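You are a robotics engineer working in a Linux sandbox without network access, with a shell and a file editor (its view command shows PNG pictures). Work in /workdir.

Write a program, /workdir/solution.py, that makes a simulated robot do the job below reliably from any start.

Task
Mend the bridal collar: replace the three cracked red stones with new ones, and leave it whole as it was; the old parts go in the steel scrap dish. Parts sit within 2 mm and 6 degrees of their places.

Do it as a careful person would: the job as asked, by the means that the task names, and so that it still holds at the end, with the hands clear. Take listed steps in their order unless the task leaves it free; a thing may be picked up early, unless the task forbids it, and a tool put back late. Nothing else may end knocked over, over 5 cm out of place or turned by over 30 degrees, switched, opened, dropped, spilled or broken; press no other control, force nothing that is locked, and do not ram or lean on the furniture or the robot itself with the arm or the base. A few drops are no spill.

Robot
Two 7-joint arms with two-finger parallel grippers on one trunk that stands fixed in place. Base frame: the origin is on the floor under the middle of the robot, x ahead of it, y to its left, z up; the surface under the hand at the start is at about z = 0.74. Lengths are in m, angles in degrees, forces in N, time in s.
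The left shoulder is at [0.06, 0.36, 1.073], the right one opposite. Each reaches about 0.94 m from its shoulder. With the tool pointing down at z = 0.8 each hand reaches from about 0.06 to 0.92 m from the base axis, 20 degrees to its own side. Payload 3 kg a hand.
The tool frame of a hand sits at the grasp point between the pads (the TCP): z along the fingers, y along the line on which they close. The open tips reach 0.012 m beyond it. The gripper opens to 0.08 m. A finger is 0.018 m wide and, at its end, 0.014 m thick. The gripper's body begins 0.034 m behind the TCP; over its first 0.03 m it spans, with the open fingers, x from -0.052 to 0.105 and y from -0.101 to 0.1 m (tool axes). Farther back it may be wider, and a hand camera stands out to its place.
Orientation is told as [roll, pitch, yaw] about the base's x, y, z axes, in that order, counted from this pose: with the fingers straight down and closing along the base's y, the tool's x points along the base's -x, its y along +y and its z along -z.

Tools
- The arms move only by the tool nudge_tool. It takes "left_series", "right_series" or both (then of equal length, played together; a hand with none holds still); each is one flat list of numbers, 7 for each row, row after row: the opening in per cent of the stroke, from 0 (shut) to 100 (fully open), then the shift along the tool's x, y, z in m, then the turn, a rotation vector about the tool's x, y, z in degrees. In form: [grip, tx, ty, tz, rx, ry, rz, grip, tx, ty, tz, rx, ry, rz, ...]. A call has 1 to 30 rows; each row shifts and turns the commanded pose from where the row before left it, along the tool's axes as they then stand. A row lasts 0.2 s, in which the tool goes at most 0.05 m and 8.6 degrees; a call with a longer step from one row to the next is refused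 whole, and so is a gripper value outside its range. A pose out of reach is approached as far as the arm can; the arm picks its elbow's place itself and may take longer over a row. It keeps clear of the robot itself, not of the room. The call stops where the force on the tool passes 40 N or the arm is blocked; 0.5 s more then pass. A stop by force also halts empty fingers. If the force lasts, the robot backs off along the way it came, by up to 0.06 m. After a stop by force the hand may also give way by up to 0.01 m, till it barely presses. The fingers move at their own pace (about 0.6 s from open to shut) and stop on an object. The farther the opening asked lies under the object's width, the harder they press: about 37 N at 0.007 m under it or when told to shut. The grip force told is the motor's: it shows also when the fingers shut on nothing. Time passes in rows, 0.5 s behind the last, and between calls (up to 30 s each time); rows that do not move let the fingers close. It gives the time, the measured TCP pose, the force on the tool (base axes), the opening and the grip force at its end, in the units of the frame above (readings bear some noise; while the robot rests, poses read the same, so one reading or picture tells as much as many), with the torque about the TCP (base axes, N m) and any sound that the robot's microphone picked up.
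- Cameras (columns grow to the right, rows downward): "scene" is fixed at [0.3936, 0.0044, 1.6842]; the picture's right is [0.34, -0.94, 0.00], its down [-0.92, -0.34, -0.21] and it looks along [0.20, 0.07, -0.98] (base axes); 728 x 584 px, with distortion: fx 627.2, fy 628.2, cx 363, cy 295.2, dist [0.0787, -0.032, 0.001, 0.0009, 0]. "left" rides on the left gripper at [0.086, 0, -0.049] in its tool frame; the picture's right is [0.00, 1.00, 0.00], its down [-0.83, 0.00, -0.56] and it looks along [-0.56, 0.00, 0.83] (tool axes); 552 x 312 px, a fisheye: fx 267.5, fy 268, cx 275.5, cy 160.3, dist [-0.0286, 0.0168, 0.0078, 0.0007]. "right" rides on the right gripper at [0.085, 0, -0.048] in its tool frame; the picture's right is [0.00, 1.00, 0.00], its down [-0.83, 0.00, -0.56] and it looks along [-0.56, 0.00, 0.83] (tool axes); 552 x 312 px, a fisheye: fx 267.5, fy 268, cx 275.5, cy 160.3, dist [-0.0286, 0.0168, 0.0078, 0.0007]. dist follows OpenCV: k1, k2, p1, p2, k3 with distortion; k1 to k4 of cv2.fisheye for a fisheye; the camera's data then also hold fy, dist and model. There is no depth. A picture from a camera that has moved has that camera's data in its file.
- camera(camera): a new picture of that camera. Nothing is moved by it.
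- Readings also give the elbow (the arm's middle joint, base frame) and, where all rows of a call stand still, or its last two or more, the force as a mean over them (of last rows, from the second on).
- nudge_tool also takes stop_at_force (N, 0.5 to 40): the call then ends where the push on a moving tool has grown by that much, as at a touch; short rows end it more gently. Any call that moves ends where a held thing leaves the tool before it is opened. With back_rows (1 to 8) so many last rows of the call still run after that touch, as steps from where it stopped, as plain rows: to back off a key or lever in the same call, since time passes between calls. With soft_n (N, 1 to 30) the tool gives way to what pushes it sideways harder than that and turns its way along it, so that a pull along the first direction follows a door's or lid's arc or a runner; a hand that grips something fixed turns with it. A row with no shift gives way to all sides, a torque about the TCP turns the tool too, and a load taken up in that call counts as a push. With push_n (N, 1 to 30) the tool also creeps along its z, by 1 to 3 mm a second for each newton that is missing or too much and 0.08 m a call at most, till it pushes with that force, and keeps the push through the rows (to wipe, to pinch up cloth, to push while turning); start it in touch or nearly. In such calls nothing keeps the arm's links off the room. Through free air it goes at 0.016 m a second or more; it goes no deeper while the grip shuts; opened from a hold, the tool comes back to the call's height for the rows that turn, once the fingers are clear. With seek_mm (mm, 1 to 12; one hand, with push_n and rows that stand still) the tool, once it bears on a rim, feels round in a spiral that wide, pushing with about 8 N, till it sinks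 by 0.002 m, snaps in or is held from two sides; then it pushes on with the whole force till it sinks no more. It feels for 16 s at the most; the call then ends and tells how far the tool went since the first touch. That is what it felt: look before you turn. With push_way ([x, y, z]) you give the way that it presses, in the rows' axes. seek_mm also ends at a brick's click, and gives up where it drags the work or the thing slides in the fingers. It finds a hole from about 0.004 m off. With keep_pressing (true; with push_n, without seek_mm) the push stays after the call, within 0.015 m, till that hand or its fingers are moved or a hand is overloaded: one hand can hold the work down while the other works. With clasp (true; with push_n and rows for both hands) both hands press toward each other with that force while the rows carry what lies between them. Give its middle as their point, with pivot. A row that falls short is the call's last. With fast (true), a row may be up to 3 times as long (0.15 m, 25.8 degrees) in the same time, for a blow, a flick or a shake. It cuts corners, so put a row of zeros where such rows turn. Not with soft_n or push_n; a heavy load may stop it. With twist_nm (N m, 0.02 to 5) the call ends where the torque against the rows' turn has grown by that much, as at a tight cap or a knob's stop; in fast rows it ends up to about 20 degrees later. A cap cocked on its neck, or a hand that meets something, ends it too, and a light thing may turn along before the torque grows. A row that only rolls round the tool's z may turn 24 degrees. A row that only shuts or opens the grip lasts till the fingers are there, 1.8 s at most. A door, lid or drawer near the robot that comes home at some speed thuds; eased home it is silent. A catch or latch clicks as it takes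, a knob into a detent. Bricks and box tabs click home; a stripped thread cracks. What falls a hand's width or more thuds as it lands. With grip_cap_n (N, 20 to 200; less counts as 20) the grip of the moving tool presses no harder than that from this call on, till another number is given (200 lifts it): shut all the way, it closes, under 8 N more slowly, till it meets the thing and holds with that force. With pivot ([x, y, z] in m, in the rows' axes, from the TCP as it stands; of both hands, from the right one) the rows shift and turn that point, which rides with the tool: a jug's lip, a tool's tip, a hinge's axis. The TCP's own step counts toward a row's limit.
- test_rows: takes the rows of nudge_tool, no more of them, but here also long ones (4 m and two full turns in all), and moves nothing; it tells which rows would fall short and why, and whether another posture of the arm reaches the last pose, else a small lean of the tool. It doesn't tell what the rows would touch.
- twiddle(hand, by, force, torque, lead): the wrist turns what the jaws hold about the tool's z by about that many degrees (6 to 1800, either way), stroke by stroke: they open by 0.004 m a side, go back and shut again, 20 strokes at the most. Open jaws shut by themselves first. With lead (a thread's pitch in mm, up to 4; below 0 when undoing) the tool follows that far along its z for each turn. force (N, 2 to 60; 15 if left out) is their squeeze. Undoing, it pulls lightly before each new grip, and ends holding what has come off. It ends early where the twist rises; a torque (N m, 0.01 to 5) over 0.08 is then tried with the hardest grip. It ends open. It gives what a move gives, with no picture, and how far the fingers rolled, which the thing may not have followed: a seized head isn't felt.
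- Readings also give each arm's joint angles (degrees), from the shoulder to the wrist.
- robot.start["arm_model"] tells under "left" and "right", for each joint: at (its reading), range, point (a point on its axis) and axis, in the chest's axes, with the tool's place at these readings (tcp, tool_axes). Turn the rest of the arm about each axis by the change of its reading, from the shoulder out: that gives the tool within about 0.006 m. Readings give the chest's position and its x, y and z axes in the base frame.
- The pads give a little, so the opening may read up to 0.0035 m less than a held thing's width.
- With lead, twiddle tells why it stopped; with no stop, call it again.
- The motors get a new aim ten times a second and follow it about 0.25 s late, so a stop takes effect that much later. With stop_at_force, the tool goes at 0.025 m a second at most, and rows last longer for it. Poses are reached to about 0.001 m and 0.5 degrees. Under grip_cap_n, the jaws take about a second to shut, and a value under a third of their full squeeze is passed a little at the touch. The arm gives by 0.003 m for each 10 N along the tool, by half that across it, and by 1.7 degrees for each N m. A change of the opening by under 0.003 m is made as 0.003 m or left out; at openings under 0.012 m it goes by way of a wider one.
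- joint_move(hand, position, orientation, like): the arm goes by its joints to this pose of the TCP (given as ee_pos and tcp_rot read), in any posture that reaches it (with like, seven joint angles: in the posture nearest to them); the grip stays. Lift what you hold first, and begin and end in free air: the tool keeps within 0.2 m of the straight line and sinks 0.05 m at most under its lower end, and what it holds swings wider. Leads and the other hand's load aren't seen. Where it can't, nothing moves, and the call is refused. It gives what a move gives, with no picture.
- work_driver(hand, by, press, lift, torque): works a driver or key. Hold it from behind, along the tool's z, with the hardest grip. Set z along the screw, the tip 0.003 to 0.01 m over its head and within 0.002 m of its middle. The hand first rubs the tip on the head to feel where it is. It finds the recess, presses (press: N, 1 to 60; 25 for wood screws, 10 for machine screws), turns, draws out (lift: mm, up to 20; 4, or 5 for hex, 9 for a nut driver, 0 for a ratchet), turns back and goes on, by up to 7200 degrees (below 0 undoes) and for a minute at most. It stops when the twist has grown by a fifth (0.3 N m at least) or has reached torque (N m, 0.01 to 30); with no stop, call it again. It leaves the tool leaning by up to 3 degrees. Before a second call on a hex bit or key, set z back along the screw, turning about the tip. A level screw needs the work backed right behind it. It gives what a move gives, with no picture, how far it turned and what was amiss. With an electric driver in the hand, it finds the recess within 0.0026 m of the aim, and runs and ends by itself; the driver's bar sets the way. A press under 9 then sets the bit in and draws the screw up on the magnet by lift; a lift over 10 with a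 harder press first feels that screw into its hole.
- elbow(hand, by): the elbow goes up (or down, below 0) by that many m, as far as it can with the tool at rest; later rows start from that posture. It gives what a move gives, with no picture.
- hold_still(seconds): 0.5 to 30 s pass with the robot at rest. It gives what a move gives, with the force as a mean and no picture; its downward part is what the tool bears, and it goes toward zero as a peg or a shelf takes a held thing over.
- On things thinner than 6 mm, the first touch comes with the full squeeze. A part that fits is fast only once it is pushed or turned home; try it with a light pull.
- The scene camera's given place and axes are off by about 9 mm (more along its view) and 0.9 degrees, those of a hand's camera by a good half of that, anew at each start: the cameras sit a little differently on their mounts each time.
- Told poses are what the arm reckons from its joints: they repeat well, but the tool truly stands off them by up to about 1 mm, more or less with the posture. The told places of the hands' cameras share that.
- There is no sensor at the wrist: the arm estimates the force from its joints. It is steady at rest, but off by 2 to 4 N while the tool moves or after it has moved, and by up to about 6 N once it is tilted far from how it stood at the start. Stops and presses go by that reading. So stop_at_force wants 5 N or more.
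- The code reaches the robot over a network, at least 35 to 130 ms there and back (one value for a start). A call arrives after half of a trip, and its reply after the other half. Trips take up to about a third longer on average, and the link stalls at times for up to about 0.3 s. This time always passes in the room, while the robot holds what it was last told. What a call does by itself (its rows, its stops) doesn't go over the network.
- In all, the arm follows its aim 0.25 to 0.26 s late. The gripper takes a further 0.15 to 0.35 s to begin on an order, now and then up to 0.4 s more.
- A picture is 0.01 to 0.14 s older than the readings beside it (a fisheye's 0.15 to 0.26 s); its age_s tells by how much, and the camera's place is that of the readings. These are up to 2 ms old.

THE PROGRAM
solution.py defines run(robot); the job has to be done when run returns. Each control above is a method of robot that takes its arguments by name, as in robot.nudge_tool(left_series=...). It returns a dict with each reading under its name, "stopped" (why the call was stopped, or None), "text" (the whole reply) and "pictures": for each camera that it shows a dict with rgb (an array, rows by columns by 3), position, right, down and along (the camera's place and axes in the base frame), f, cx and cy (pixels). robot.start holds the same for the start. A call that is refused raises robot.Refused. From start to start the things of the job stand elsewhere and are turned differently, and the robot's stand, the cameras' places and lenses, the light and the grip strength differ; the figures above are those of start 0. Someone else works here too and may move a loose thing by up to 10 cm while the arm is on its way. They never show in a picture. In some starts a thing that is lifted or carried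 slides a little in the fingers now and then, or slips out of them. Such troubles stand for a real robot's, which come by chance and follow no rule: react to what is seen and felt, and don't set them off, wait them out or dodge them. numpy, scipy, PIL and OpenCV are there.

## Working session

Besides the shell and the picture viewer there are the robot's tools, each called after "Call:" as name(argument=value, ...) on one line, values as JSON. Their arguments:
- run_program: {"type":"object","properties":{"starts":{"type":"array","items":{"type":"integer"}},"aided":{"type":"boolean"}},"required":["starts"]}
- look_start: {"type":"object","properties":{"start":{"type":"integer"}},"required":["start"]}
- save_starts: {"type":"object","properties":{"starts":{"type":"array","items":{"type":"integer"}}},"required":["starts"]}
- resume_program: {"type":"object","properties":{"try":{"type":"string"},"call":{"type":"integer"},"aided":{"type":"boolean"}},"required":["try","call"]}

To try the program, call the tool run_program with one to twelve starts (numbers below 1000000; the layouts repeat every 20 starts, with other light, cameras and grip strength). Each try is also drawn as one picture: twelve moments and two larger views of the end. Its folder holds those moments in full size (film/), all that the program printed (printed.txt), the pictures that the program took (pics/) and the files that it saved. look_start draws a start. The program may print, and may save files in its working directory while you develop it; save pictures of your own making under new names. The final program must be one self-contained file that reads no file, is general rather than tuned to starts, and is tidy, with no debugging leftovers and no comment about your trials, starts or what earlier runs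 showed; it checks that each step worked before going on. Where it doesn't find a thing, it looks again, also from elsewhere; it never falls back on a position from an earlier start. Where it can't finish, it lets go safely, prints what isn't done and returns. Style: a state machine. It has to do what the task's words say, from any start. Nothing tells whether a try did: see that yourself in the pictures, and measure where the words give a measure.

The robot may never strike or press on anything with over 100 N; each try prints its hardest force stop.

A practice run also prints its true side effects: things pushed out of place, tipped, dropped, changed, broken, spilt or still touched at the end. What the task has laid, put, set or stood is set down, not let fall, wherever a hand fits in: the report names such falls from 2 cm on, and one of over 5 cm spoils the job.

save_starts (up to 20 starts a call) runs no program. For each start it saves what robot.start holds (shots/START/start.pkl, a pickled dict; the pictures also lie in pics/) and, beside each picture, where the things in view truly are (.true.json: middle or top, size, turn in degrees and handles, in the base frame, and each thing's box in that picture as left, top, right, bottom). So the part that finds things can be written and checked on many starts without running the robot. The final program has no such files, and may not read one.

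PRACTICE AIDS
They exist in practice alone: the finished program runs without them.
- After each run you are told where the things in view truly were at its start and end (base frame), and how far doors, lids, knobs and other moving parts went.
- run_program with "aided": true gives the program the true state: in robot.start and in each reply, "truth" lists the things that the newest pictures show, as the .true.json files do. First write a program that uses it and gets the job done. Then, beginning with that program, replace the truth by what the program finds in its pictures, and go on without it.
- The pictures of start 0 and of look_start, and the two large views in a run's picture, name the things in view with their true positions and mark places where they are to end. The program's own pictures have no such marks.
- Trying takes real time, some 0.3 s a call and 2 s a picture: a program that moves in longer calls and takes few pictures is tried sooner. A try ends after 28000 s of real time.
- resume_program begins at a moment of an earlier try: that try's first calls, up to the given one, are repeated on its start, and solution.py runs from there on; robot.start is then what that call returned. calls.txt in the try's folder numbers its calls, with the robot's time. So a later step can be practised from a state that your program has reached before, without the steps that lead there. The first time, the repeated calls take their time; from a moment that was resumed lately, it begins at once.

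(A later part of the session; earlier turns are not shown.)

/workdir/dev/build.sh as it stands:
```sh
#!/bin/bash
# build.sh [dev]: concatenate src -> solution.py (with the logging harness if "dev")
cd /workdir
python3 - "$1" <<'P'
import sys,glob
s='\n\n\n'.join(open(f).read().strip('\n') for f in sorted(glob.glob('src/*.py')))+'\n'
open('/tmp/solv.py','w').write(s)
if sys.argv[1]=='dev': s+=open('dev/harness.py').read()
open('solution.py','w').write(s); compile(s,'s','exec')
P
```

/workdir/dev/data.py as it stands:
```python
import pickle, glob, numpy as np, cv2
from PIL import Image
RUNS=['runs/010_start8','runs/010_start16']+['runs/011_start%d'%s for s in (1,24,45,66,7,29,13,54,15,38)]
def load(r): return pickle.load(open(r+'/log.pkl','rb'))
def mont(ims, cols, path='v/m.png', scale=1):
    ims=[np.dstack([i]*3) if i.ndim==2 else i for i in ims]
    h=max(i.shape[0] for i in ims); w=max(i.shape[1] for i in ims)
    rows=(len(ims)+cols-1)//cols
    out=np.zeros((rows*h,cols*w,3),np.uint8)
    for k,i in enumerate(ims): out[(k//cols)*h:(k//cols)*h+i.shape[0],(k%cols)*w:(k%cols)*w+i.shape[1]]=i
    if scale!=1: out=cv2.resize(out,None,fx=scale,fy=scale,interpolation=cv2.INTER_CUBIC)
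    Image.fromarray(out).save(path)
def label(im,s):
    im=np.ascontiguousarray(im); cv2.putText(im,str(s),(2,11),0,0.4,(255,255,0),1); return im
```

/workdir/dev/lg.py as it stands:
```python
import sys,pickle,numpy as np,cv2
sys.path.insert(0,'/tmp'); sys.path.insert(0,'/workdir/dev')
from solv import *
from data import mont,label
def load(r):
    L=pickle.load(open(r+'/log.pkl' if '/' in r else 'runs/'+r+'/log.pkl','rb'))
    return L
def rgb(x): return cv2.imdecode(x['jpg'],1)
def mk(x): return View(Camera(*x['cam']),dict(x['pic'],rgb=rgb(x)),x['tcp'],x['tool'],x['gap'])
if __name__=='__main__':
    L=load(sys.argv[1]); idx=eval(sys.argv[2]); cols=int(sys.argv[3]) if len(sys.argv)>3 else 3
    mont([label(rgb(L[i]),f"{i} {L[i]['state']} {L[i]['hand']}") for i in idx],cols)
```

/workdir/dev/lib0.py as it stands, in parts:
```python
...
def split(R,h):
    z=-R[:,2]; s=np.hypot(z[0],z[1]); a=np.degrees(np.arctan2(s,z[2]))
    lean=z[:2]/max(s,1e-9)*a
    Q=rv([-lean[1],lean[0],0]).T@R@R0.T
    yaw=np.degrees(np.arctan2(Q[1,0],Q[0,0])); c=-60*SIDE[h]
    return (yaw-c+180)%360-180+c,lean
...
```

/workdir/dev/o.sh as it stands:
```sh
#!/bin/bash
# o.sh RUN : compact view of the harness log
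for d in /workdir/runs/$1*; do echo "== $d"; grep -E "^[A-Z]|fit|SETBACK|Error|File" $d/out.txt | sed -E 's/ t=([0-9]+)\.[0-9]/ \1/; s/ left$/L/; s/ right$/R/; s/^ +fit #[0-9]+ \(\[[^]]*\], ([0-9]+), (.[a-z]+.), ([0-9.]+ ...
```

```bash
cd /workdir && cat src/d_job.py; cat dev/harness.py
```

```text
# ---------------------------------------------------------------- the job

class State(Enum):
    SURVEY = auto()         # map the bench from above
    CALIBRATE = auto()      # find how a camera sits on its hand
    INSPECT = auto()        # look closely at the red slots and into the dish
    CHOOSE = auto()         # decide what is to be done next
    PRY = auto()            # rock a cracked stone till it comes loose in its seat
    PULL = auto()           # lift a loose stone out of the collar
    SCRAP = auto()          # set a cracked stone down in the dish
    EXAMINE = auto()        # find what a loose stone is and how it lies
    PICK = auto()           # take it up
    STAGE = auto()          # set it down on the table, nearer to upright and in reach of both arms
    INSERT = auto()         # put a new stone into its seat
    PRESS = auto()          # click it home
    RECOVER = auto()        # free the hand after a setback
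    DONE = auto()


class Job:
    """The state machine: each state is the method of its name, and returns the next state."""

    def __init__(self, robot):
        self.bench = Bench()
        self.rig = Rig(robot, self.bench)
        self.troubles = (Setback, robot.Refused)
        self.slot = self.stone = None       # what is being worked on
        self.bite = 0.0068                  # TCP over a seated stone at which the pads just take in its seat too
        self.pulled = set()                 # slots that have lost their cracked stones
        self.misses = []                    # places where a close look found no stone
        self.inspected = False              # nothing has been touched since the last inspection

    @property
    def arm(self):
        return self.rig.arm

    def run(self):
        state, setbacks = State.SURVEY, 0
        for _ in range(MOST_STEPS):
            if state is State.DONE or setbacks > MOST_SETBACKS:
                break
            try:
                state = getattr(self, state.name.lower())()
            except self.troubles as trouble:
                print(f"{state.name.capitalize()}: {trouble}.")
                state, setbacks = State.RECOVER, setbacks + 1
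                self.rig.swing = 0.3 * np.sin(2.4 * setbacks)
        self.withdraw()
        self.report(state)

    # ------------------------------------------------------------ looking

    def survey(self):
        rig, bench, looks = self.rig, self.bench, []
        for arm in sorted(rig.arms, key=lambda arm: arm is not rig.arm):
            rig.use(arm)
            looks += [(arm, rig.view(np.array([x, 0.22 * arm.side, BOARD]), 0.35, (18, 0))) for x in (0.47, 0.63)]
        views = [view for _, view in looks]
        dark = [1 - view.warm for view in views]
        board = find_box(Box("board", (0.122, 0.314), BOARD, BOARD), views, dark, np.array([0.62, 0]), 0.3)
        for arm, view in looks[1::2]:
            colour = board_colour(view, board)
            arm.camera.gains = arm.camera.gains * colour.mean() / colour
        views = [View(arm.camera, *view.taken) for arm, view in looks]
        bench.board, bench.collar = board, find_collar(views, board.pose, 0.25)
        if not all(arm.calibrated for arm in rig.arms):
            return State.CALIBRATE
        warm, steel = [view.warm for view in views], [steeliness(view, board) for view in views]
        bench.block = find_box(Box("block", (0.042, 0.058), BOARD + 0.012, BOARD), views, warm, board.pose, 0.35)
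        bench.dish = find_box(Box("dish", (0.045, 0.055), BOARD + 0.018, BOARD + 0.018), views, steel, board.pose, 0.4)
        bench.loose = []
        sightings = [(view.at, spot - view.at) for view in views for spot in spot_stones(view, bench, board.pose, 0.48)]
        for lens, way in sorted(sightings, key=lambda sighting: norm(sighting[1])):
            spot = lens + way * (bench.floor(lens + way) + HALF - lens[2]) / way[2]
            if (-0.33 < board.local(spot)[0] < board.half[0] + 0.015 and bench.dish.distance(spot) > 0
                    and all(norm((stone.middle - spot)[:2]) > 0.018 for stone in bench.loose)):
                bench.loose.append(Stone(spot))
        return State.CHOOSE

    def calibrate(self):
        rig, bench = self.rig, self.bench
        waiting = [arm for arm in rig.arms if not arm.calibrated]
        arm = rig.arm if rig.arm in waiting else waiting[0]
        rig.use(arm)
        views = [rig.view(bench.collar.middle(), 0.2)]
        bench.collar = find_collar(views, bench.collar.pose, 0.05)
        target = bench.collar.middle()
        home = unit((SHOULDER[arm.hand] - target)[:2])
        aside = arm.side * np.array([-home[1], home[0]])
        for distance, lean, yaw in ((0.16, -20 * aside, 0), (0.17, 15 * (home + aside), 0), (0.16, 25 * home, -70),
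                                    (0.15, 0 * home, -90), (0.16, 0 * home, -150), (0.16, 30 * home, -150)):
            views.append(rig.view(target, distance, lean, yaw * arm.side))
        arm.camera, bench.collar = calibrate(arm.camera, views, bench.collar)
        arm.calibrated = True
        return State.CALIBRATE if len(waiting) > 1 else State.SURVEY

    def inspect(self):
        rig, bench, shares = self.rig, self.bench, {}
        for slot in RED_SLOTS:
            rig.use(rig.best_arm(bench.collar.seat(slot)))
            views = [rig.peer(bench.collar.seat(slot), [-0.03, aside, 0.115]) for aside in (0.025, -0.025)]
            self.track_collar(views)
            stone = Stone(bench.collar.seat(slot), UP)
            kind = kind_of(views, stone)
            if kind == "unknown":
                raise Setback(f"slot {slot} isn't in view")
            if kind != "other":
                shares[slot] = crack_share(gem_faces(views, stone))
        self.pulled |= set(RED_SLOTS) - set(shares)
        rig.use(rig.best_arm(bench.dish.middle()))
        self.look_into_dish()
        worst = sorted(shares, key=shares.get, reverse=True)[:max(CRACKED - len(bench.scrap), 0)]
        for slot in RED_SLOTS:
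            if slot not in shares:
                bench.slots[slot] = "empty"
            elif slot in worst and shares[slot] > CRACK_LEVEL:
                bench.slots[slot] = "cracked"
            else:
                bench.slots[slot] = "placed" if bench.slots.get(slot) in ("empty", "placed") else "sound"
        self.inspected = True
        return State.CHOOSE

    def examine(self):
        rig, bench, known = self.rig, self.bench, self.stone
        rig.use(rig.best_arm(known.middle, self.goal(known)))
        offsets = [-0.03, 0.07, 0.115], [-0.09, 0, 0.095], [-0.03, -0.07, 0.115]
        views = [rig.peer(known.middle, offset) for offset in offsets]
        spots = [spot for view in views for spot in spot_stones(view, bench, known.middle, 0.015)[:1]]
        stone = fit_stone(views, at_height(np.mean(spots or [known.middle], 0), known.middle[2]), bench.collar)
        if stone is None:
            self.misses.append(known.middle)
            raise Setback("no stone lies where one was expected")
        known.middle, known.axis = stone.middle, stone.axis
        for resting in np.array([TABLE, BOARD]) + stone.rest_height():
            if abs(resting - stone.middle[2]) < 0.0025:
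                known.middle = at_height(stone.middle, resting)
        if bench.block.distance(stone.middle) < 0.04:
            bench.block = trim_box(bench.block, views, [view.warm for view in views])
        if known.kind == "unknown":
            known.kind = "new" if stone.kind == "cracked" and not self.strays() else stone.kind
        return State.PICK if known.kind in self.wanted() else State.CHOOSE

    def track_collar(self, views):
        """Bring the collar's pose up to date; returns the slots whose gems show."""
        gems = [gem for view in views for gem in find_gems(view)]
        collar, pairs = fit_collar(snap_collar(self.bench.collar, gems)[0], gems)
        if len(pairs) < 2:
            raise Setback("the collar isn't where it was")
        self.bench.collar = collar
        return [slot for slot, _ in pairs]

    def track_held(self, view):
        """Bring up to date how far the upright stone in the hand has slid down between the fingers."""
        arm = self.arm
        slid = follow_stone(view, arm.load(), self.bench.collar, UP[None], gem_only=True)
        if slid is None or abs(arm.held.middle[2] - slid[2] - DEPTH) > 0.004:
            raise Setback("the stone has slid in the fingers")
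        arm.held.middle = arm.held.middle + slid @ arm.tool

    def look_into_dish(self):
        """Bring the dish's pose up to date, and the places in it at which stones lie."""
        bench = self.bench
        view = self.rig.peer(bench.dish.middle(), [-0.002, 0, 0.125])
        dish = bench.dish = follow_dish(bench.dish, view)
        spots = [dish.local(spot) for spot in spot_stones(view, bench, dish.pose, 0.06) if dish.distance(spot) < 0]
        bench.scrap = spots[:len(self.pulled)]

    def hover_over(self, slot):
        """Bring the hand over a slot, following the collar; returns the last view and the slots whose gems show."""
        for _ in range(3):
            seat = self.bench.collar.seat(slot)
            tool = seat_tool(self.arm, self.bench, slot)
            self.rig.travel(at_height(seat, HOVER + DEPTH), tool, None if self.arm.held else AJAR)
            view = self.arm.look()
            shown = self.track_collar([view])
            if norm(self.bench.collar.seat(slot) - seat) < 0.004:
                return view, shown
        raise Setback("the collar doesn't keep its place")

    # ------------------------------------------------------------ deciding

    def strays(self):
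        """How many cracked stones are neither in the collar nor in the dish."""
        return max(CRACKED - len(self.bench.scrap) - len(self.bench.slots_that_are("cracked")), 0)

    def wanted(self):
        """The kinds of loose stone that there is work for."""
        kinds = ["cracked"] * bool(self.strays()) + ["new"] * bool(self.bench.slots_that_are("empty"))
        return kinds + ["unknown"] if kinds else []

    def goal(self, stone):
        empty = self.bench.slots_that_are("empty")
        return self.bench.collar.seat(empty[0]) if empty and stone.kind != "cracked" else self.bench.dish.middle()

    def choose(self):
        bench = self.bench

        def doubt(stone):
            misses = sum(norm((place - stone.middle)[:2]) < 0.015 for place in self.misses)
            return misses + 2 * (bench.block.distance(stone.middle) < 0), stone.kind == "unknown"

        stones = [stone for stone in bench.loose if stone.kind in self.wanted()]
        if not bench.slots:
            return State.INSPECT
        if bench.slots_that_are("placed"):
            self.slot = bench.slots_that_are("placed")[0]
            return State.PRESS
        if stones:
            self.stone = min(stones, key=doubt)
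            return State.EXAMINE
        if bench.slots_that_are("cracked") and not self.wanted():
            self.slot = bench.slots_that_are("cracked")[0]
            return State.PRY
        if not self.inspected:
            return State.INSPECT
        if self.wanted():
            raise Setback("a stone is missing")
        return State.DONE

    def onward(self):
        """Where the stone in the hand goes next."""
        arm, held = self.arm, self.arm.held
        goal = self.goal(held)
        if arm.stretch(goal) > EASY_REACH and self.rig.best_arm(goal) is not arm:
            return State.STAGE
        if held.kind == "cracked":
            return State.SCRAP
        return State.INSERT if held.kind == "new" and held.axis[2] < -0.99 else State.STAGE

    # ------------------------------------------------------------ handling

    def pry(self):
        rig, bench, slot = self.rig, self.bench, self.slot
        self.inspected = False
        rig.use(rig.best_arm(bench.collar.seat(slot), bench.dish.middle()))
        self.expect_stone_in(slot)
        arm, seat, inward = rig.arm, bench.collar.seat(slot), -heading(bench.collar.flat(slot))
        if arm.lower(seat + self.bite * UP) > 0.002:
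            raise Setback("the fingers don't get round the stone")
        arm.sounds.clear()
        arm.set_fingers(0)
        arm.rock(seat + 0.0095 * inward - 0.004 * UP, inward, 15)
        arm.set_fingers(AJAR)
        arm.rise()
        if arm.sounds[-1:] == ["snap"]:
            self.bite = min(self.bite + 0.0007, 0.008)
            raise Setback("the stone has snapped back into its seat")
        if not arm.sounds:
            self.bite = max(self.bite - 0.0007, 0.0055)
        return State.PULL

    def pull(self):
        bench, arm, slot = self.bench, self.arm, self.slot
        self.expect_stone_in(slot)
        cracked, collar = bench.slots[slot] == "cracked", bench.collar
        stone = Stone(collar.seat(slot) + UNCLICKED * UP, UP, "cracked" if cracked else "new")
        if arm.lower(stone.middle + DEPTH * UP) > 0.002:
            raise Setback("the fingers don't get round the stone")
        arm.grasp(stone)
        tcp, before = arm.tcp, find_gems(arm.look())
        arm.go(tcp + 0.008 * UP, step=0.003)
        if not stays(collar, slot, before, find_gems(arm.look())):
            arm.lower(tcp)
            arm.set_fingers(AJAR)
            raise Setback("the collar comes up with the stone")
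        bench.slots[slot] = "empty"
        self.pulled.add(slot)
        arm.rise()
        return self.onward() if cracked else State.STAGE

    def expect_stone_in(self, slot):
        if slot not in self.hover_over(slot)[1]:
            self.bench.slots[slot] = "empty"
            self.pulled.add(slot)
            raise Setback(f"no stone shows in slot {slot}")

    def scrap(self):
        before = len(self.bench.scrap)
        tcp, tool = scrap_pose(self.arm, self.bench)
        self.rig.travel(at_height(tcp, HOVER + DEPTH), tool)
        self.set_down(tcp)
        self.look_into_dish()
        if len(self.bench.scrap) <= before:
            raise Setback("the stone doesn't show in the dish")
        return State.CHOOSE

    def pick(self):
        bench, arm, stone = self.bench, self.arm, self.stone
        self.inspected = False
        upright = stone.axis[2] > 0.96
        tcp, tool = grasp_pose(arm, bench, stone, not upright and stone.kind != "cracked")
        in_hand = (stone.middle - tcp) @ tool
        self.rig.travel(tcp + (HOVER - stone.middle[2]) * UP, tool, AJAR)
        view = arm.look()
        shift = follow_stone(view, stone, bench.collar, np.eye(3)[:2]) if upright else None
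        if shift is not None:
            stone.middle = stone.middle + shift
        elif not shows_stone(view, stone, bench.collar):
            raise Setback("the stone isn't where it was")
        if arm.lower(stone.middle - arm.tool @ in_hand) > 0.003:
            raise Setback("the fingers don't get round the stone")
        arm.grasp(stone)
        bench.loose.remove(stone)
        arm.rise()
        return self.onward()

    def stage(self):
        board, kind = self.bench.board, self.arm.held.kind
        spots = grid(-board.half[0] - np.array([0.08, 0.12]), np.linspace(-0.3, 0.3, 13)).reshape(-1, 2)
        tcp, tool = staging_pose(self.rig, board.place(spots, TABLE))
        self.rig.travel(tcp + (HOVER - TABLE - HALF) * UP, tool)
        self.bench.loose.insert(0, Stone(self.set_down(tcp), None, kind))
        return State.CHOOSE

    def set_down(self, tcp):
        """Lower the held stone till it rests, let go and rise; returns where it was left."""
        arm = self.arm
        if arm.lower(tcp, 0.0007) > 0.008:
            raise Setback("something is in the way under the stone")
        place = arm.load().middle
        arm.set_fingers(AJAR)
        arm.rise()
        return place

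    def insert(self):
        bench, arm = self.bench, self.arm
        self.slot = bench.slots_that_are("empty")[0]
        for _ in range(3):
            view, shown = self.hover_over(self.slot)
            if self.slot in shown:
                bench.slots.clear()
                raise Setback("the slot isn't empty")
            self.track_held(view)
            arm.sounds.clear()
            if arm.lower(bench.collar.seat(self.slot) - arm.tool @ arm.held.middle, 0.0005) > 0.002:
                self.track_held(arm.look())
            if arm.load().middle[2] < SEATED + 0.0024:
                arm.set_fingers(AJAR)
                bench.slots[self.slot] = "placed"
                arm.rise()
                return self.note_click() or State.PRESS
            arm.rise()
        raise Setback("the stone doesn't go into its seat")

    def press(self):
        rig, bench = self.rig, self.bench
        self.inspected = False
        if self.arm.stretch(bench.collar.seat(self.slot)) > EASY_REACH:
            rig.use(rig.best_arm(bench.collar.seat(self.slot)))
        self.expect_stone_in(self.slot)
        arm = rig.arm
        arm.sounds.clear()
        arm.set_fingers(0)
        arm.go(bench.collar.seat(self.slot) + (HALF + TIP + 0.0035) * UP, step=0.005, rest=3)
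        free = arm.force
        for _ in range(16):
            push = arm.force - free
            if arm.sounds or push[2] > 30:
                break
            arm.go(arm.tcp + at_height(0.00025 * push, -0.0015), rest=2)    # gives way sideways as it presses
        arm.go(arm.tcp + 0.03 * UP, step=0.005)
        return self.note_click() or State.PULL

    def note_click(self):
        """If the last sound was a stone clicking home, its slot is done."""
        if self.arm.sounds[-1:] != ["snap"]:
            return None
        self.bench.slots[self.slot] = "sound"
        return State.CHOOSE

    # ------------------------------------------------------------ mending matters, and ending

    def recover(self):
        arm = self.arm
        self.inspected = False
        if not arm.held:
            arm.set_fingers(max(arm.opening, AJAR, min(arm.gap + 0.006, STROKE)))
        arm.rise()
        if arm.held:
            self.stage()
        return State.SURVEY

    def withdraw(self):
        """Set down what is still held, and take both hands clear."""
        for arm in sorted(self.rig.arms, key=lambda arm: arm is not self.arm):
            with suppress(*self.troubles):
                if arm.held:
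                    arm.lower(at_height(arm.tcp, TABLE + TIP))
                    arm.set_fingers(AJAR)
                arm.rise()
            with suppress(*self.troubles):
                self.rig.park(arm)

    def report(self, state):
        if state is State.DONE:
            print("The collar is mended, and the cracked stones are in the dish.")
            return
        open_slots = {slot: what for slot, what in self.bench.slots.items() if what != "sound"}
        print(f"Not done: {len(self.bench.scrap)} of {CRACKED} cracked stones are in the dish;",
              f"slots still to be mended: {open_slots}." if self.bench.slots else "the collar wasn't inspected.")


def run(robot):
    Job(robot).run()


# ======== dev harness
import sys, pickle, time, traceback
LOG=[]; DEV={'state':'','truth':[]}
_look=Arm.look; _read=Arm.read; _follow_stone=follow_stone; _fit_stone=fit_stone; _lower=Arm.lower; _track=Job.track_collar
def r1(v,k=1000): return np.round(np.asarray(v,float)*k,1).tolist()
def note(*a): print('   ',*a,file=OUT); OUT.flush()
def near(p,names=('red stone','cracked red stone','pink stone','purple stone')):
    L=[t for t in DEV['truth'] if t['name'] in names]
    return min(L,key=lambda t:norm(np.array(t['centre'])-p)) if L else None
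def look(s):
    rep=s.robot.camera(camera=s.hand); pic=rep['pictures'][s.hand]; DEV['truth']=rep.get('truth',[])
    LOG.append(dict(state=DEV['state'],hand=s.hand,jpg=cv2.imencode('.png',pic['rgb'])[1],pic={k:pic[k] for k in pic if k!='rgb'},tcp=s.tcp,tool=s.tool,gap=s.gap,cam=(s.camera.lens,s.camera.axes,s.camera.gains),truth=DEV['truth'],t=DEV.get('t'),
        collar=DEV['job'].bench.collar and DEV['job'].bench.collar.pose,held=s.held and (s.held.middle,s.held.axis),slot=DEV['job'].slot))
    return View(s.camera,pic,s.tcp,s.tool,s.gap)
def read(s,rep):
    _read(s,rep); DEV['t']=rep['time_s']; DEV[s.hand]=max(DEV.get(s.hand,0),abs(s.elbow[1]));
    if s.hand=='right' and -s.elbow[1]>0.395: note('ELBOW',DEV['state'],r1(s.elbow),r1(s.tcp),np.degrees(s.bearings(s.tool)).round().tolist())
    DEV['q']=rep[s.hand+'_joint angles']
    h=[l for l in rep['text'].splitlines() if l.startswith('heard')]
    if h or rep['stopped']: note(rep['time_s'],h,(rep['stopped'] or '')[:75],r1(s.tcp),s.force.tolist(),'gap',s.gap)
def follow_stone(view,stone,col,shifts,gem_only=False):
    o=_follow_stone(view,stone,col,shifts,gem_only); t=near(stone.middle)
    note('follow #%d'%(len(LOG)-1),o is not None and r1(o),'true',t and (r1(np.array(t['centre'])-stone.middle),t.get('tilt'))); return o
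def fit_stone(views,guess,col):
    o=_fit_stone(views,guess,col); t=near(guess)
    note('fit #%d'%(len(LOG)-1),o and (r1(o.middle),round(o.tilt()),o.kind,round(float(crack_share(gem_faces(views,o))),2)),'true',t and (t['name'],r1(t['centre']),t.get('tilt'))); return o
def lower(s,tcp,past=0.0):
    o=_lower(s,tcp,past); b=s.bearings(s.tool)
    note('lower',s.hand,r1(tcp),'off',r1(s.tcp-tcp),'yaw/lean',np.degrees(b).round().tolist(),'held',s.held and r1(s.held.middle),'F',s.force.tolist(),'q',DEV['q']); return o
def track(s,views):
    old=s.bench.collar; o=_track(s,views); c=s.bench.collar
    e=[r1((np.array(t['centre'])-p)[:2]) for k,p in enumerate(c.seat(range(9))) for t in [near(p,('red stone','cracked red stone','green stone','white stone'))] if t and norm(np.array(t['centre'])-p)<0.006 and s.slot is not None and abs(k-s.slot)==1]
    if DEV['state']!='INSPECT': note('track #%d'%(len(LOG)-1),s.slot,o,'moved',r1(abs(c.seat(range(9))-old.seat(range(9))).max()),'err',e)
    return o
_stays=stays
def stays(collar,slot,before,after):
    a,b=(dict(match_gems(collar,g,0.012)) for g in (before,after)); note('stays #%d'%(len(LOG)-1),slot,{k:r1(norm(a[k].place-b[k].place)) for k in a if k in b}); return _stays(collar,slot,before,after)
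Arm.look=look; Arm.read=read; Arm.lower=lower; Job.track_collar=track
def wrapstate(name):
    f=getattr(Job,name.lower())
    def g(s):
        DEV['state']=name; t0=time.process_time()
        if name!='CHOOSE': print(name,'t=%s #%d'%(DEV.get('t'),len(LOG)),s.arm.hand,file=OUT)
        try: o=f(s)
        except s.troubles as e: print('  !! SETBACK',name,e,'#%d'%(len(LOG)-1),file=OUT); raise
        b=s.bench
        if name=='SURVEY' and b.dish: note('board',r1(b.board.pose),'collar',r1(b.collar.pose),'dish',r1(b.dish.pose),'block',r1(b.block.pose),[r1(t['centre']) for t in DEV['truth'] if t['name']=='stone holder'],'loose',[r1(x.middle) for x in b.loose])
        if name=='SCRAP': note('dish',r1(b.dish.pose),[r1(t['top']) for t in DEV['truth'] if t['name']=='dish'],[r1(x) for x in b.scrap])
        if name=='EXAMINE' and b.block.distance(s.stone.middle)<0.04: note('block',r1(b.block.pose),[(r1(t['centre']),t['yaw']) for t in DEV['truth'] if t['name']=='stone holder'])
        if name in('PRY','PULL','PRESS'): note('collar yaw',round(np.degrees(b.collar.pose[2]),1))
        if name=='INSPECT': note(b.slots,len(b.scrap))
        if time.process_time()-t0>5: note('cpu %.1f'%(time.process_time()-t0))
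        return o
    setattr(Job,name.lower(),g)
for st in State:
    if st is not State.DONE: wrapstate(st.name)
def run(robot):
    global OUT
    OUT=open('out.txt','w'); globals()['MOST_SETBACKS']=6; globals()['MOST_STEPS']=130
    try:
        DEV['job']=job=Job(robot); job.run()
    except Exception: traceback.print_exc(file=OUT); print(traceback.format_exc()[-600:])
    print('END t=%s'%DEV.get('t'),'elbows',DEV['left'],DEV['right'],file=OUT); OUT.close()
    pickle.dump(LOG,open('log.pkl','wb'))
```

```bash
cd /workdir && dev/build.sh && wc -l solution.py && python3 dev/lg.py 027_start3 "[54,55,56,61,62,63,64,73]" 2 && grep -n "" runs/027_start3/out.txt | sed -n 30,130p | cut -c1-220
```

```text
1334 solution.py
30:    lower left [638.3, 172.4, 768.3] off [0.8, 0.1, 0.7] yaw/lean [15.0, 0.0, -0.0] held [-2.4, -0.0, 8.8] F [-0.9, 0.2, 1.4] q [16.7, 38.3, 1.2, 112.1, -1.6, 30.0, 34.3]
31:PRESS t=172.4 #43 left
32:    track #43 2 [0, 1, 2, 3, 4, 5, 6] moved 0.5 err [[0.5, 0.9], [-0.3, 0.4]]
33:    184.8 ['heard: snap']  [641.0, 173.0, 779.8] [-2.1, 2.08, 15.37] gap 0.0
34:    collar yaw 165.5
35:PRY t=186.9 #44 left
36:    track #44 4 [0, 1, 2, 3, 4, 5] moved 0.7 err [[0.3, 0.9], [0.7, 1.8]]
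37:    lower left [601.3, 119.7, 766.3] off [-0.1, 0.3, -0.5] yaw/lean [-104.0, 0.0, -0.0] held None F [0.2, 1.4, 0.5] q [1.0, 39.9, 21.8, 114.5, -27.9, 31.1, -61.9]
38:    201.0 ['heard: pop']  [604.4, 119.1, 768.5] [0.4, -0.5, 0.2] gap 0.0172
39:    collar yaw 165.6
40:PULL t=204.0 #45 left
41:    track #45 4 [0, 1, 2, 3, 4, 5] moved 1.1 err [[0.2, 0.1], [0.6, -0.0]]
42:    lower left [602.4, 120.5, 768.7] off [0.1, -0.1, 0.2] yaw/lean [-104.0, -0.0, -0.0] held None F [1.3, 0.2, 0.6] q [5.6, 38.3, 17.2, 115.3, -22.2, 29.5, -65.2]
43:    stays #47 4 {1: 0.2, 2: 0.4}
44:    collar yaw 165.6
45:SCRAP t=215.6 #48 left
46:    lower left [643.4, -79.3, 769.3] off [-0.3, 0.4, 0.1] yaw/lean [-90.0, -0.0, 0.0] held [0.1, -0.0, 8.3] F [1.0, 1.2, 0.4] q [24.8, 57.2, 16.0, 77.8, -18.3, 47.5, -43.8]
47:    dish [643.5, -106.0, 2.3] [[645.0, -105.0, 753.0]] [[-1.4, 27.0], [-0.0, -1.5]]
48:EXAMINE t=228.3 #49 left
49:    fit #51 ([674.1, 235.1, 756.6], 0, 'new', 0.07) true ('red stone', [674.0, 236.0, 757.0], 0)
50:    block [645.3, 303.6, -1.4] [([645.0, 305.0, 755.0], -90.0)]
51:PICK t=236.7 #52 left
52:    follow #52 [-0.5, -0.2, 0.0] true ([-0.1, 0.9, 0.0], 0)
53:    lower left [673.6, 231.5, 765.0] off [-0.0, 0.2, 0.3] yaw/lean [-90.0, 0.0, 0.0] held None F [0.9, 0.8, -0.5] q [0.1, 41.8, 11.6, 107.4, -14.2, 32.3, -69.1]
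54:INSERT t=250.3 #53 left
55:    track #53 4 [0, 1, 2, 3] moved 1.4 err [[0.7, 1.2], [1.3, 1.0]]
56:    follow #53 [0.0, 0.0, 0.3] true ([0.6, 1.6, 0.8], 0)
57:    257.3 [] stopped in row 7 (left hand): the force on the tool changed by as much as w [601.0, 116.0, 768.5] [0.7, 0.2, 0.7] gap 0.0168
58:    lower left [601.0, 116.4, 767.6] off [0.0, -0.4, 0.9] yaw/lean [-104.0, -0.0, 0.0] held [3.3, 0.0, 8.1] F [0.7, 0.2, 0.7] q [8.1, 38.0, 15.2, 115.3, -19.3, 29.0, -66.9]
59:PRESS t=260.2 #54 left
60:    track #54 4 [0, 1, 2, 3, 4, 5] moved 0.8 err [[0.1, 1.1], [0.2, 1.1]]
61:    272.4 ['heard: snap']  [602.1, 118.9, 780.0] [-3.76, -0.2, 15.87] gap 0.0
62:    collar yaw 165.9
63:PRY t=274.5 #55 left
64:    track #55 8 [6, 7, 8] moved 1.4 err [[0.2, 2.3]]
65:    lower left [662.6, 12.2, 766.3] off [0.2, 0.3, 0.1] yaw/lean [-44.0, 0.0, 0.0] held None F [-0.1, 0.9, -0.2] q [25.0, 50.5, 5.7, 89.1, -6.4, 40.9, -10.7]
66:    286.2 ['heard: pop']  [665.6, 15.0, 769.2] [-0.6, 2.0, 4.2] gap 0.0168
67:    collar yaw 165.6
68:PULL t=289.7 #56 left
69:    track #56 8 [6, 7] moved 1.7 err [[0.9, 1.4]]
70:  !! SETBACK PULL no stone shows in slot 8 #56
71:RECOVER t=291.1 #57 left
72:SURVEY t=293.1 #57 left
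73:    board [682.2, 98.7, -0.5] collar [687.3, 98.9, 2905.0] dish [644.1, -105.5, -1.8] block [642.8, 305.9, 4.4] [] loose [[624.2, 302.9, 769.0], [664.3, 285.7, 769.0], [669.0, 10.3, 757.0], [582.8, 392.3, 757.0], [606
74:EXAMINE t=307.3 #61 right
75:    fit #63 ([665.6, 18.5, 762.8], 41, 'cracked', 0.51) true ('cracked red stone', [666.0, 19.0, 763.0], 34)
76:PICK t=322.3 #64 left
77:    331.6 [] stopped in row 5 (left hand): the force on the tool changed by as much as w [667.0, 20.9, 778.2] [1.3, 1.4, 1.0] gap 0.0265
78:    lower left [666.8, 21.8, 770.8] off [0.2, -0.9, 7.4] yaw/lean [-111.0, 0.0, 0.0] held None F [1.3, 1.4, 1.0] q [13.0, 51.0, 19.1, 89.2, -21.5, 43.6, -69.4]
79:  !! SETBACK PICK the fingers don't get round the stone #64
80:RECOVER t=331.6 #65 left
81:SURVEY t=333.9 #65 left
82:    board [681.9, 99.4, -0.4] collar [685.6, 98.5, 2890.0] dish [643.8, -105.0, -2.6] block [642.9, 306.0, 0.3] [] loose [[624.0, 303.6, 769.0], [582.6, 393.8, 757.0], [664.1, 286.4, 769.0], [665.8, 22.7, 757.0], [735
83:EXAMINE t=347.5 #69 right
84:    fit #71 ([583.1, 392.7, 756.8], 0, 'new', 0.06) true ('red stone', [583.0, 394.0, 757.0], 0)
85:    block [644.8, 304.0, -2.0] [([645.0, 305.0, 755.0], -90.0)]
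86:PICK t=360.1 #72 left
87:    follow #72 [0.2, 0.2, 0.0] true ([-0.1, 1.3, 0.0], 0)
88:    lower left [583.2, 392.9, 765.0] off [0.1, 0.3, 0.1] yaw/lean [0.0, -0.0, 0.0] held None F [0.8, -0.1, -0.2] q [4.3, 30.2, -6.6, 130.2, 10.1, 20.1, -10.9]
89:INSERT t=370.6 #73 left
90:    track #73 8 [6, 7, 8] moved 0.5 err [[0.9, 1.6]]
91:  !! SETBACK INSERT the slot isn't empty #73
92:RECOVER t=373.4 #74 left
93:STAGE t=374.4 #74 left
94:    383.9 [] stopped in row 5 (left hand): the force on the tool changed by as much as w [479.8, -0.6, 760.6] [0.6, 0.8, -1.0] gap 0.0167
95:    385.2 [] stopped in row 4 (left hand): the force on the tool changed by as much as w [479.8, -0.6, 760.6] [0.6, 0.7, -1.1] gap 0.0167
96:    lower left [479.8, -0.6, 756.1] off [0.0, 0.0, 4.5] yaw/lean [-150.0, -0.0, -0.0] held [0.2, -0.0, 8.1] F [0.6, 0.7, -1.1] q [16.4, 36.4, 21.6, 122.7, -30.3, 25.9, -88.3]
97:SURVEY t=387.7 #74 left
98:    board [681.9, 99.0, 0.4] collar [685.2, 99.0, 2892.5] dish [643.5, -104.9, 3.6] block [642.8, 305.6, -0.3] [] loose [[622.5, 302.8, 769.0], [662.6, 285.6, 769.0], [479.8, -1.7, 748.0]]
99:INSPECT t=403.1 #78 right
100:    {0: 'sound', 2: 'sound', 4: 'sound', 6: 'sound', 8: 'cracked'} 2
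101:PRY t=431.5 #89 left
102:    track #89 8 [6, 7] moved 1.0 err [[1.0, 1.4]]
103:  !! SETBACK PRY no stone shows in slot 8 #89
104:RECOVER t=435.0 #90 left
105:SURVEY t=437.2 #90 left
106:    board [682.4, 99.1, 0.1] collar [686.2, 99.6, 2887.4] dish [644.3, -104.6, -1.1] block [643.6, 305.7, 5.6] [] loose [[624.1, 304.1, 769.0], [664.2, 285.5, 769.0], [480.5, -2.1, 748.0], [734.6, 58.7, 757.0], [666.
107:EXAMINE t=448.4 #94 right
108:    fit #96 ([479.9, -0.8, 748.1], 0, 'new', 0.07) true ('red stone', [481.0, 0.0, 748.0], 0)
109:PICK t=461.9 #97 left
110:    follow #97 [0.6, 0.6, 0.0] true ([1.1, 0.8, 0.0], 0)
111:    lower left [480.6, -0.1, 756.0] off [-0.4, -0.3, 0.0] yaw/lean [-150.0, -0.0, 0.0] held None F [0.6, -0.5, 0.4] q [13.3, 38.0, 24.2, 122.2, -34.3, 26.4, -85.8]
112:INSERT t=477.2 #98 left
113:    track #98 8 [6, 7, 8] moved 1.2 err [[1.0, 1.3]]
114:  !! SETBACK INSERT the slot isn't empty #98
115:RECOVER t=482.0 #99 left
116:STAGE t=482.9 #99 left
117:    493.1 [] stopped in row 8 (left hand): the force on the tool changed by as much as w [479.7, -1.3, 757.2] [0.4, 0.2, -0.7] gap 0.0168
118:    lower left [480.0, -1.1, 756.0] off [-0.3, -0.2, 1.2] yaw/lean [-150.0, 0.0, -0.0] held [0.5, -0.0, 8.0] F [0.4, 0.2, -0.7] q [20.3, 36.1, 18.0, 122.7, -25.5, 25.0, -91.3]
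119:SURVEY t=496.3 #99 left
120:    board [682.2, 99.2, -0.7] collar [685.5, 98.9, 2886.6] dish [644.0, -105.0, -1.3] block [643.5, 305.8, 13.2] [] loose [[624.0, 303.7, 769.0], [664.1, 286.5, 769.0], [480.2, -3.9, 748.0], [749.2, 117.0, 757.0], [7
121:INSPECT t=510.2 #103 right
122:    {0: 'sound', 2: 'sound', 4: 'sound', 6: 'sound', 8: 'cracked'} 2
123:PRY t=541.2 #114 left
124:    track #114 8 [6, 7, 8] moved 0.8 err [[0.9, 1.0]]
125:    lower left [661.0, 14.7, 766.3] off [0.3, 0.5, 0.0] yaw/lean [-44.0, -0.0, 0.0] held None F [1.5, 1.6, 1.0] q [18.1, 51.0, 13.6, 89.7, -16.0, 41.1, -5.1]
126:    collar yaw 165.9
127:PULL t=557.1 #115 left
128:    track #115 8 [6, 7, 8] moved 3.0 err [[1.0, 1.7]]
129:    lower left [664.0, 15.3, 768.7] off [-0.1, 0.5, 0.3] yaw/lean [-44.0, 0.0, -0.0] held None F [0.9, -1.0, 0.5] q [17.8, 51.1, 13.9, 89.1, -16.4, 41.9, -4.9]
130:    stays #117 8 {6: 0.1}
```

Call:
run_program(starts=[109,110])

```text
start 109: the program ran to its end; ended at 1074 s after 731 calls; force stops 0; side effects: none; picture: runs/028_start109/film.png
truly, at the start (base frame, m): bridal collar middle [0.614, 0.033, 0.752], turned -82.0 degrees; red stone middle [0.618, 0.123, 0.76], turned -82.0 degrees; white stone middle [0.587, 0.111, 0.76], turned -82.0 degrees; red stone middle [0.64, 0.352, 0.757], turned -45.0 degrees; green stone middle [0.548, 0.058, 0.76], turned -82.0 degrees; red stone middle [0.582, 0.342, 0.757], turned 167.0 degrees; green stone middle [0.557, -0.008, 0.76], turned -82.0 degrees; red stone middle [0.579, -0.033, 0.76], turned -82.0 degrees; white stone middle [0.609, -0.048, 0.76], turned -82.0 degrees; red stone middle [0.491, 0.07, 0.748], turned 48.0 degrees; cracked red stone middle [0.562, 0.088, 0.76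], turned -82.0 degrees; cracked red stone middle [0.546, 0.024, 0.76], turned -82.0 degrees; cracked red stone middle [0.642, -0.051, 0.76], turned -82.0 degrees; dish top [0.593, -0.155, 0.753], turned -90.0 degrees; pink stone middle [0.574, 0.255, 0.765], turned 90.0 degrees; steel scrap dish middle [0.593, -0.155, 0.758], turned -90.0 degrees
truly, at the end (base frame, m): bridal collar middle [0.614, 0.038, 0.752], turned -81.0 degrees; red stone middle [0.616, 0.128, 0.76], turned -81.0 degrees; white stone middle [0.585, 0.115, 0.76], turned -81.0 degrees; red stone middle [0.561, 0.092, 0.76], turned -6.0 degrees; green stone middle [0.547, 0.061, 0.76], turned -81.0 degrees; red stone middle [0.643, -0.046, 0.76], turned -155.0 degrees; green stone middle [0.557, -0.004, 0.76], turned -81.0 degrees; red stone middle [0.58, -0.029, 0.76], turned -81.0 degrees; white stone middle [0.61, -0.044, 0.76], turned -81.0 degrees; red stone middle [0.546, 0.028, 0.76], turned -32.0 degrees; cracked red stone middle [0.593, -0.155, 0.761], turned 145.0 degrees; cracked red stone middle [0.593, -0.13, 0.761], turned -94.0 degrees; cracked red stone middle [0.593, -0.182, 0.761], turned -145.0 degrees; dish top [0.593, -0.155, 0.753], turned -90.0 degrees
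Examine: the left hand can't look there.
Examine: no stone lies where one was expected.
Pull: no stone shows in slot 4.
Choose: a stone is missing.
Examine: no stone lies where one was expected.
Examine: no stone lies where one was expected.
Examine: the left hand can't look there.
Examine: the left hand can't look there.
Examine: the left hand can't look there.
Examine: the left hand can't look there.
Examine: the left hand can't look there.
Examine: the left hand can't look there.
Examine: the left hand can't look there.
Examine: the left hand can't look there.
The collar is mended, and the cracked stones are in the dish.

start 110: the program ran to its end; ended at 506 s after 352 calls; force stops 0; side effects: none; picture: runs/028_start110/film.png
truly, at the start (base frame, m): bridal collar middle [0.661, -0.03, 0.752], turned -98.0 degrees; red stone middle [0.689, 0.055, 0.76], turned -98.0 degrees; white stone middle [0.656, 0.052, 0.76], turned -98.0 degrees; red stone middle [0.577, 0.283, 0.757], turned 60.0 degrees; green stone middle [0.604, 0.011, 0.76], turned -98.0 degrees; red stone middle [0.643, 0.256, 0.757], turned 82.0 degrees; green stone middle [0.595, -0.054, 0.76], turned -98.0 degrees; red stone middle [0.609, -0.084, 0.76], turned -98.0 degrees; white stone middle [0.634, -0.107, 0.76], turned -98.0 degrees; red stone middle [0.502, 0.219, 0.748], turned 135.0 degrees; cracked red stone middle [0.626, 0.037, 0.76], turned -98.0 degrees; cracked red stone middle [0.593, -0.02, 0.76], turned -98.0 degrees; cracked red stone middle [0.665, -0.119, 0.76], turned -98.0 degrees; dish top [0.59, -0.22, 0.753], turned -92.0 degrees; pink stone middle [0.582, 0.19, 0.765], turned 88.0 degrees; purple stone middle [0.621, 0.171, 0.765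], turned 88.0 degrees
truly, at the end (base frame, m): bridal collar middle [0.662, -0.026, 0.752], turned -97.0 degrees; red stone middle [0.689, 0.059, 0.76], turned -97.0 degrees; white stone middle [0.656, 0.056, 0.76], turned -97.0 degrees; red stone middle [0.594, -0.018, 0.76], turned -38.0 degrees; green stone middle [0.604, 0.014, 0.76], turned -97.0 degrees; red stone middle [0.668, -0.115, 0.76], turned 95.0 degrees; green stone middle [0.597, -0.051, 0.76], turned -97.0 degrees; red stone middle [0.611, -0.082, 0.76], turned -97.0 degrees; white stone middle [0.636, -0.104, 0.76], turned -97.0 degrees; red stone middle [0.626, 0.04, 0.76], turned 157.0 degrees; cracked red stone middle [0.59, -0.247, 0.761], turned -41.0 degrees; cracked red stone middle [0.59, -0.219, 0.761], turned -92.0 degrees; cracked red stone middle [0.591, -0.193, 0.761], turned 36.0 degrees; dish top [0.591, -0.22, 0.753], turned -92.0 degrees
The collar is mended, and the cracked stones are in the dish.
```

View /workdir/v/m.png

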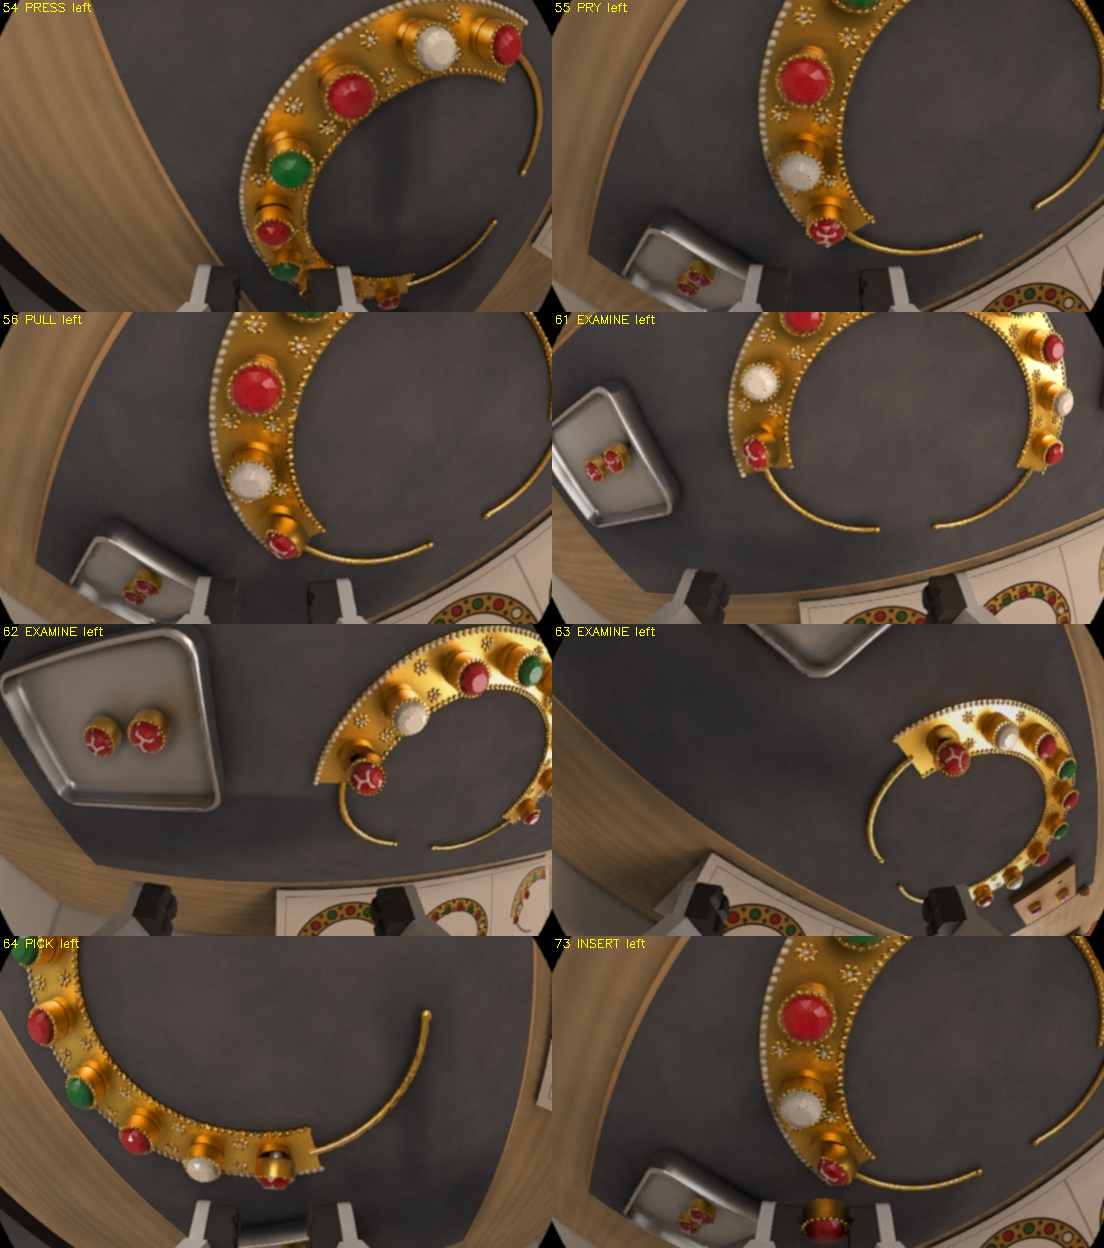

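```bash
cd /workdir && cp solution.py dev/solution_v1_clean.py && dev/build.sh dev
```

```text
(no output)
```

Call:
run_program(starts=[109], aided=true)

```text
start 109: the program ran to its end; ended at 517 s after 360 calls; force stops 0; side effects: none; picture: runs/029_start109/film.png
truly, at the start (base frame, m): bridal collar middle [0.614, 0.033, 0.752], turned -82.0 degrees; red stone middle [0.618, 0.123, 0.76], turned -82.0 degrees; white stone middle [0.587, 0.111, 0.76], turned -82.0 degrees; red stone middle [0.64, 0.352, 0.757], turned -45.0 degrees; green stone middle [0.548, 0.058, 0.76], turned -82.0 degrees; red stone middle [0.582, 0.342, 0.757], turned 167.0 degrees; green stone middle [0.557, -0.008, 0.76], turned -82.0 degrees; red stone middle [0.579, -0.033, 0.76], turned -82.0 degrees; white stone middle [0.609, -0.048, 0.76], turned -82.0 degrees; red stone middle [0.491, 0.07, 0.748], turned 48.0 degrees; cracked red stone middle [0.562, 0.088, 0.76], turned -82.0 degrees; cracked red stone middle [0.546, 0.024, 0.76], turned -82.0 degrees; cracked red stone middle [0.642, -0.051, 0.76], turned -82.0 degrees; dish top [0.593, -0.155, 0.753], turned -90.0 degrees; pink stone middle [0.574, 0.255, 0.765], turned 90.0 degrees; steel scrap dish middle [0.593, -0.155, 0.758], turned -90.0 degrees
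truly, at the end (base frame, m): bridal collar middle [0.614, 0.037, 0.752], turned -82.0 degrees; red stone middle [0.617, 0.126, 0.76], turned -82.0 degrees; white stone middle [0.586, 0.114, 0.76], turned -82.0 degrees; red stone middle [0.643, -0.048, 0.76], turned -67.0 degrees; green stone middle [0.548, 0.061, 0.76], turned -82.0 degrees; red stone middle [0.546, 0.027, 0.76], turned 52.0 degrees; green stone middle [0.557, -0.005, 0.76], turned -82.0 degrees; red stone middle [0.579, -0.03, 0.76], turned -82.0 degrees; white stone middle [0.609, -0.045, 0.76], turned -82.0 degrees; red stone middle [0.562, 0.091, 0.76], turned 86.0 degrees; cracked red stone middle [0.592, -0.152, 0.761], turned 139.0 degrees; cracked red stone middle [0.593, -0.182, 0.761], turned -90.0 degrees; cracked red stone middle [0.593, -0.128, 0.761], turned -145.0 degrees; dish top [0.593, -0.155, 0.753], turned -90.0 degrees
Pry: the stone has snapped back into its seat.
The collar is mended, and the cracked stones are in the dish.
```

```bash
cd /workdir && dev/o.sh 029; ls runs/028_start109 runs/028_start109/pics | head -30; ls runs/028_start109/pics | wc -l; sed -n 1,5p runs/028_start109/calls.txt | cut -c1-200; cat runs/028_start109/printed.txt | head; grep -c camera runs/028_start109/calls.txt
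```

```text
== /workdir/runs/029_start109
SURV0#0L CALI14#4R CALI35#11R SURV60#18L INSP74#22R PRY103#33L   !! SETBACK PRY the stone has snapped back into its seat #33 RECO122#34L SURV123#34L PRY134#38R PULL157#39L SCRA168#42L EXAM186#43L (0 'new' 0.05|0) PICK194#46L INSE206#47L PRES218#48L PRY233#49L PULL251#50L SCRA262#53L EXAM276#54L (180 'unknown' 0.0|180) PICK285#57L STAG300#58L EXAM313#58L (94 'new' 0.0|90) PICK320#61L STAG332#62L EXAM343#62L (0 'new' 0.06|0) PICK350#65L INSE368#66L PRES380#67L PRY395#68L PULL411#69L SCRA422#72L EXAM436#73L (0 'new' 0.05|0) PICK445#76L INSE456#77L PRES468#78L INSP484#79L END 516 elbows 0.4567 0.3622 
runs/028_start109:
calls.txt
film
film.png
pics
printed.txt
solution.py

runs/028_start109/pics:
000_left.json
000_left.png
000_right.json
000_right.png
000_scene.json
000_scene.png
001_left.json
001_left.png
002_right.json
002_right.png
006_left.json
006_left.png
009_left.json
009_left.png
014_right.json
014_right.png
016_right.json
016_right.png
020_right.json
020_right.png
022_right.json
426
1 0.1 s camera
2 0.2 s camera
3 1.7 s nudge_tool
4 2.7 s nudge_tool
5 4.4 s nudge_tool
Examine: the left hand can't look there.
Examine: no stone lies where one was expected.
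Pull: no stone shows in slot 4.
Choose: a stone is missing.
Examine: no stone lies where one was expected.
Examine: no stone lies where one was expected.
Examine: the left hand can't look there.
Examine: the left hand can't look there.
Examine: the left hand can't look there.
Examine: the left hand can't look there.
210
```

```bash
cd /workdir && cat > dev/pm.py <<'E'
# pm.py RUN first last [every] [cols] : contact sheet of a run's own pics (call numbers) -> v/m.png
import sys,glob,cv2,numpy as np,os
run,a,b=sys.argv[1],int(sys.argv[2]),int(sys.argv[3]); ev=int(sys.argv[4]) if len(sys.argv)>4 else 1; cols=int(sys.argv[5]) if len(sys.argv)>5 else 5
fs=[f for f in sorted(glob.glob(f'/workdir/runs/{run}/pics/*.png'),key=lambda f:int(os.path.basename(f).split('_')[0])) if a<=int(os.path.basename(f).split('_')[0])<=b and 'scene' not in f][::ev]
w=1380//cols; h=w*312//552; T=[]
for f in fs:
    im=cv2.resize(cv2.imread(f),(w,h),interpolation=cv2.INTER_AREA); cv2.putText(im,os.path.basename(f)[:-4],(2,12),0,0.45,(0,255,255),1); T.append(im)
while len(T)%cols: T.append(T[0]*0)
cv2.imwrite('/workdir/v/m.png',np.vstack([np.hstack(T[i:i+cols]) for i in range(0,len(T),cols)])); print(len(fs))
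E
python3 dev/pm.py 028_start109 110 330 2 6
```

```text
23
```

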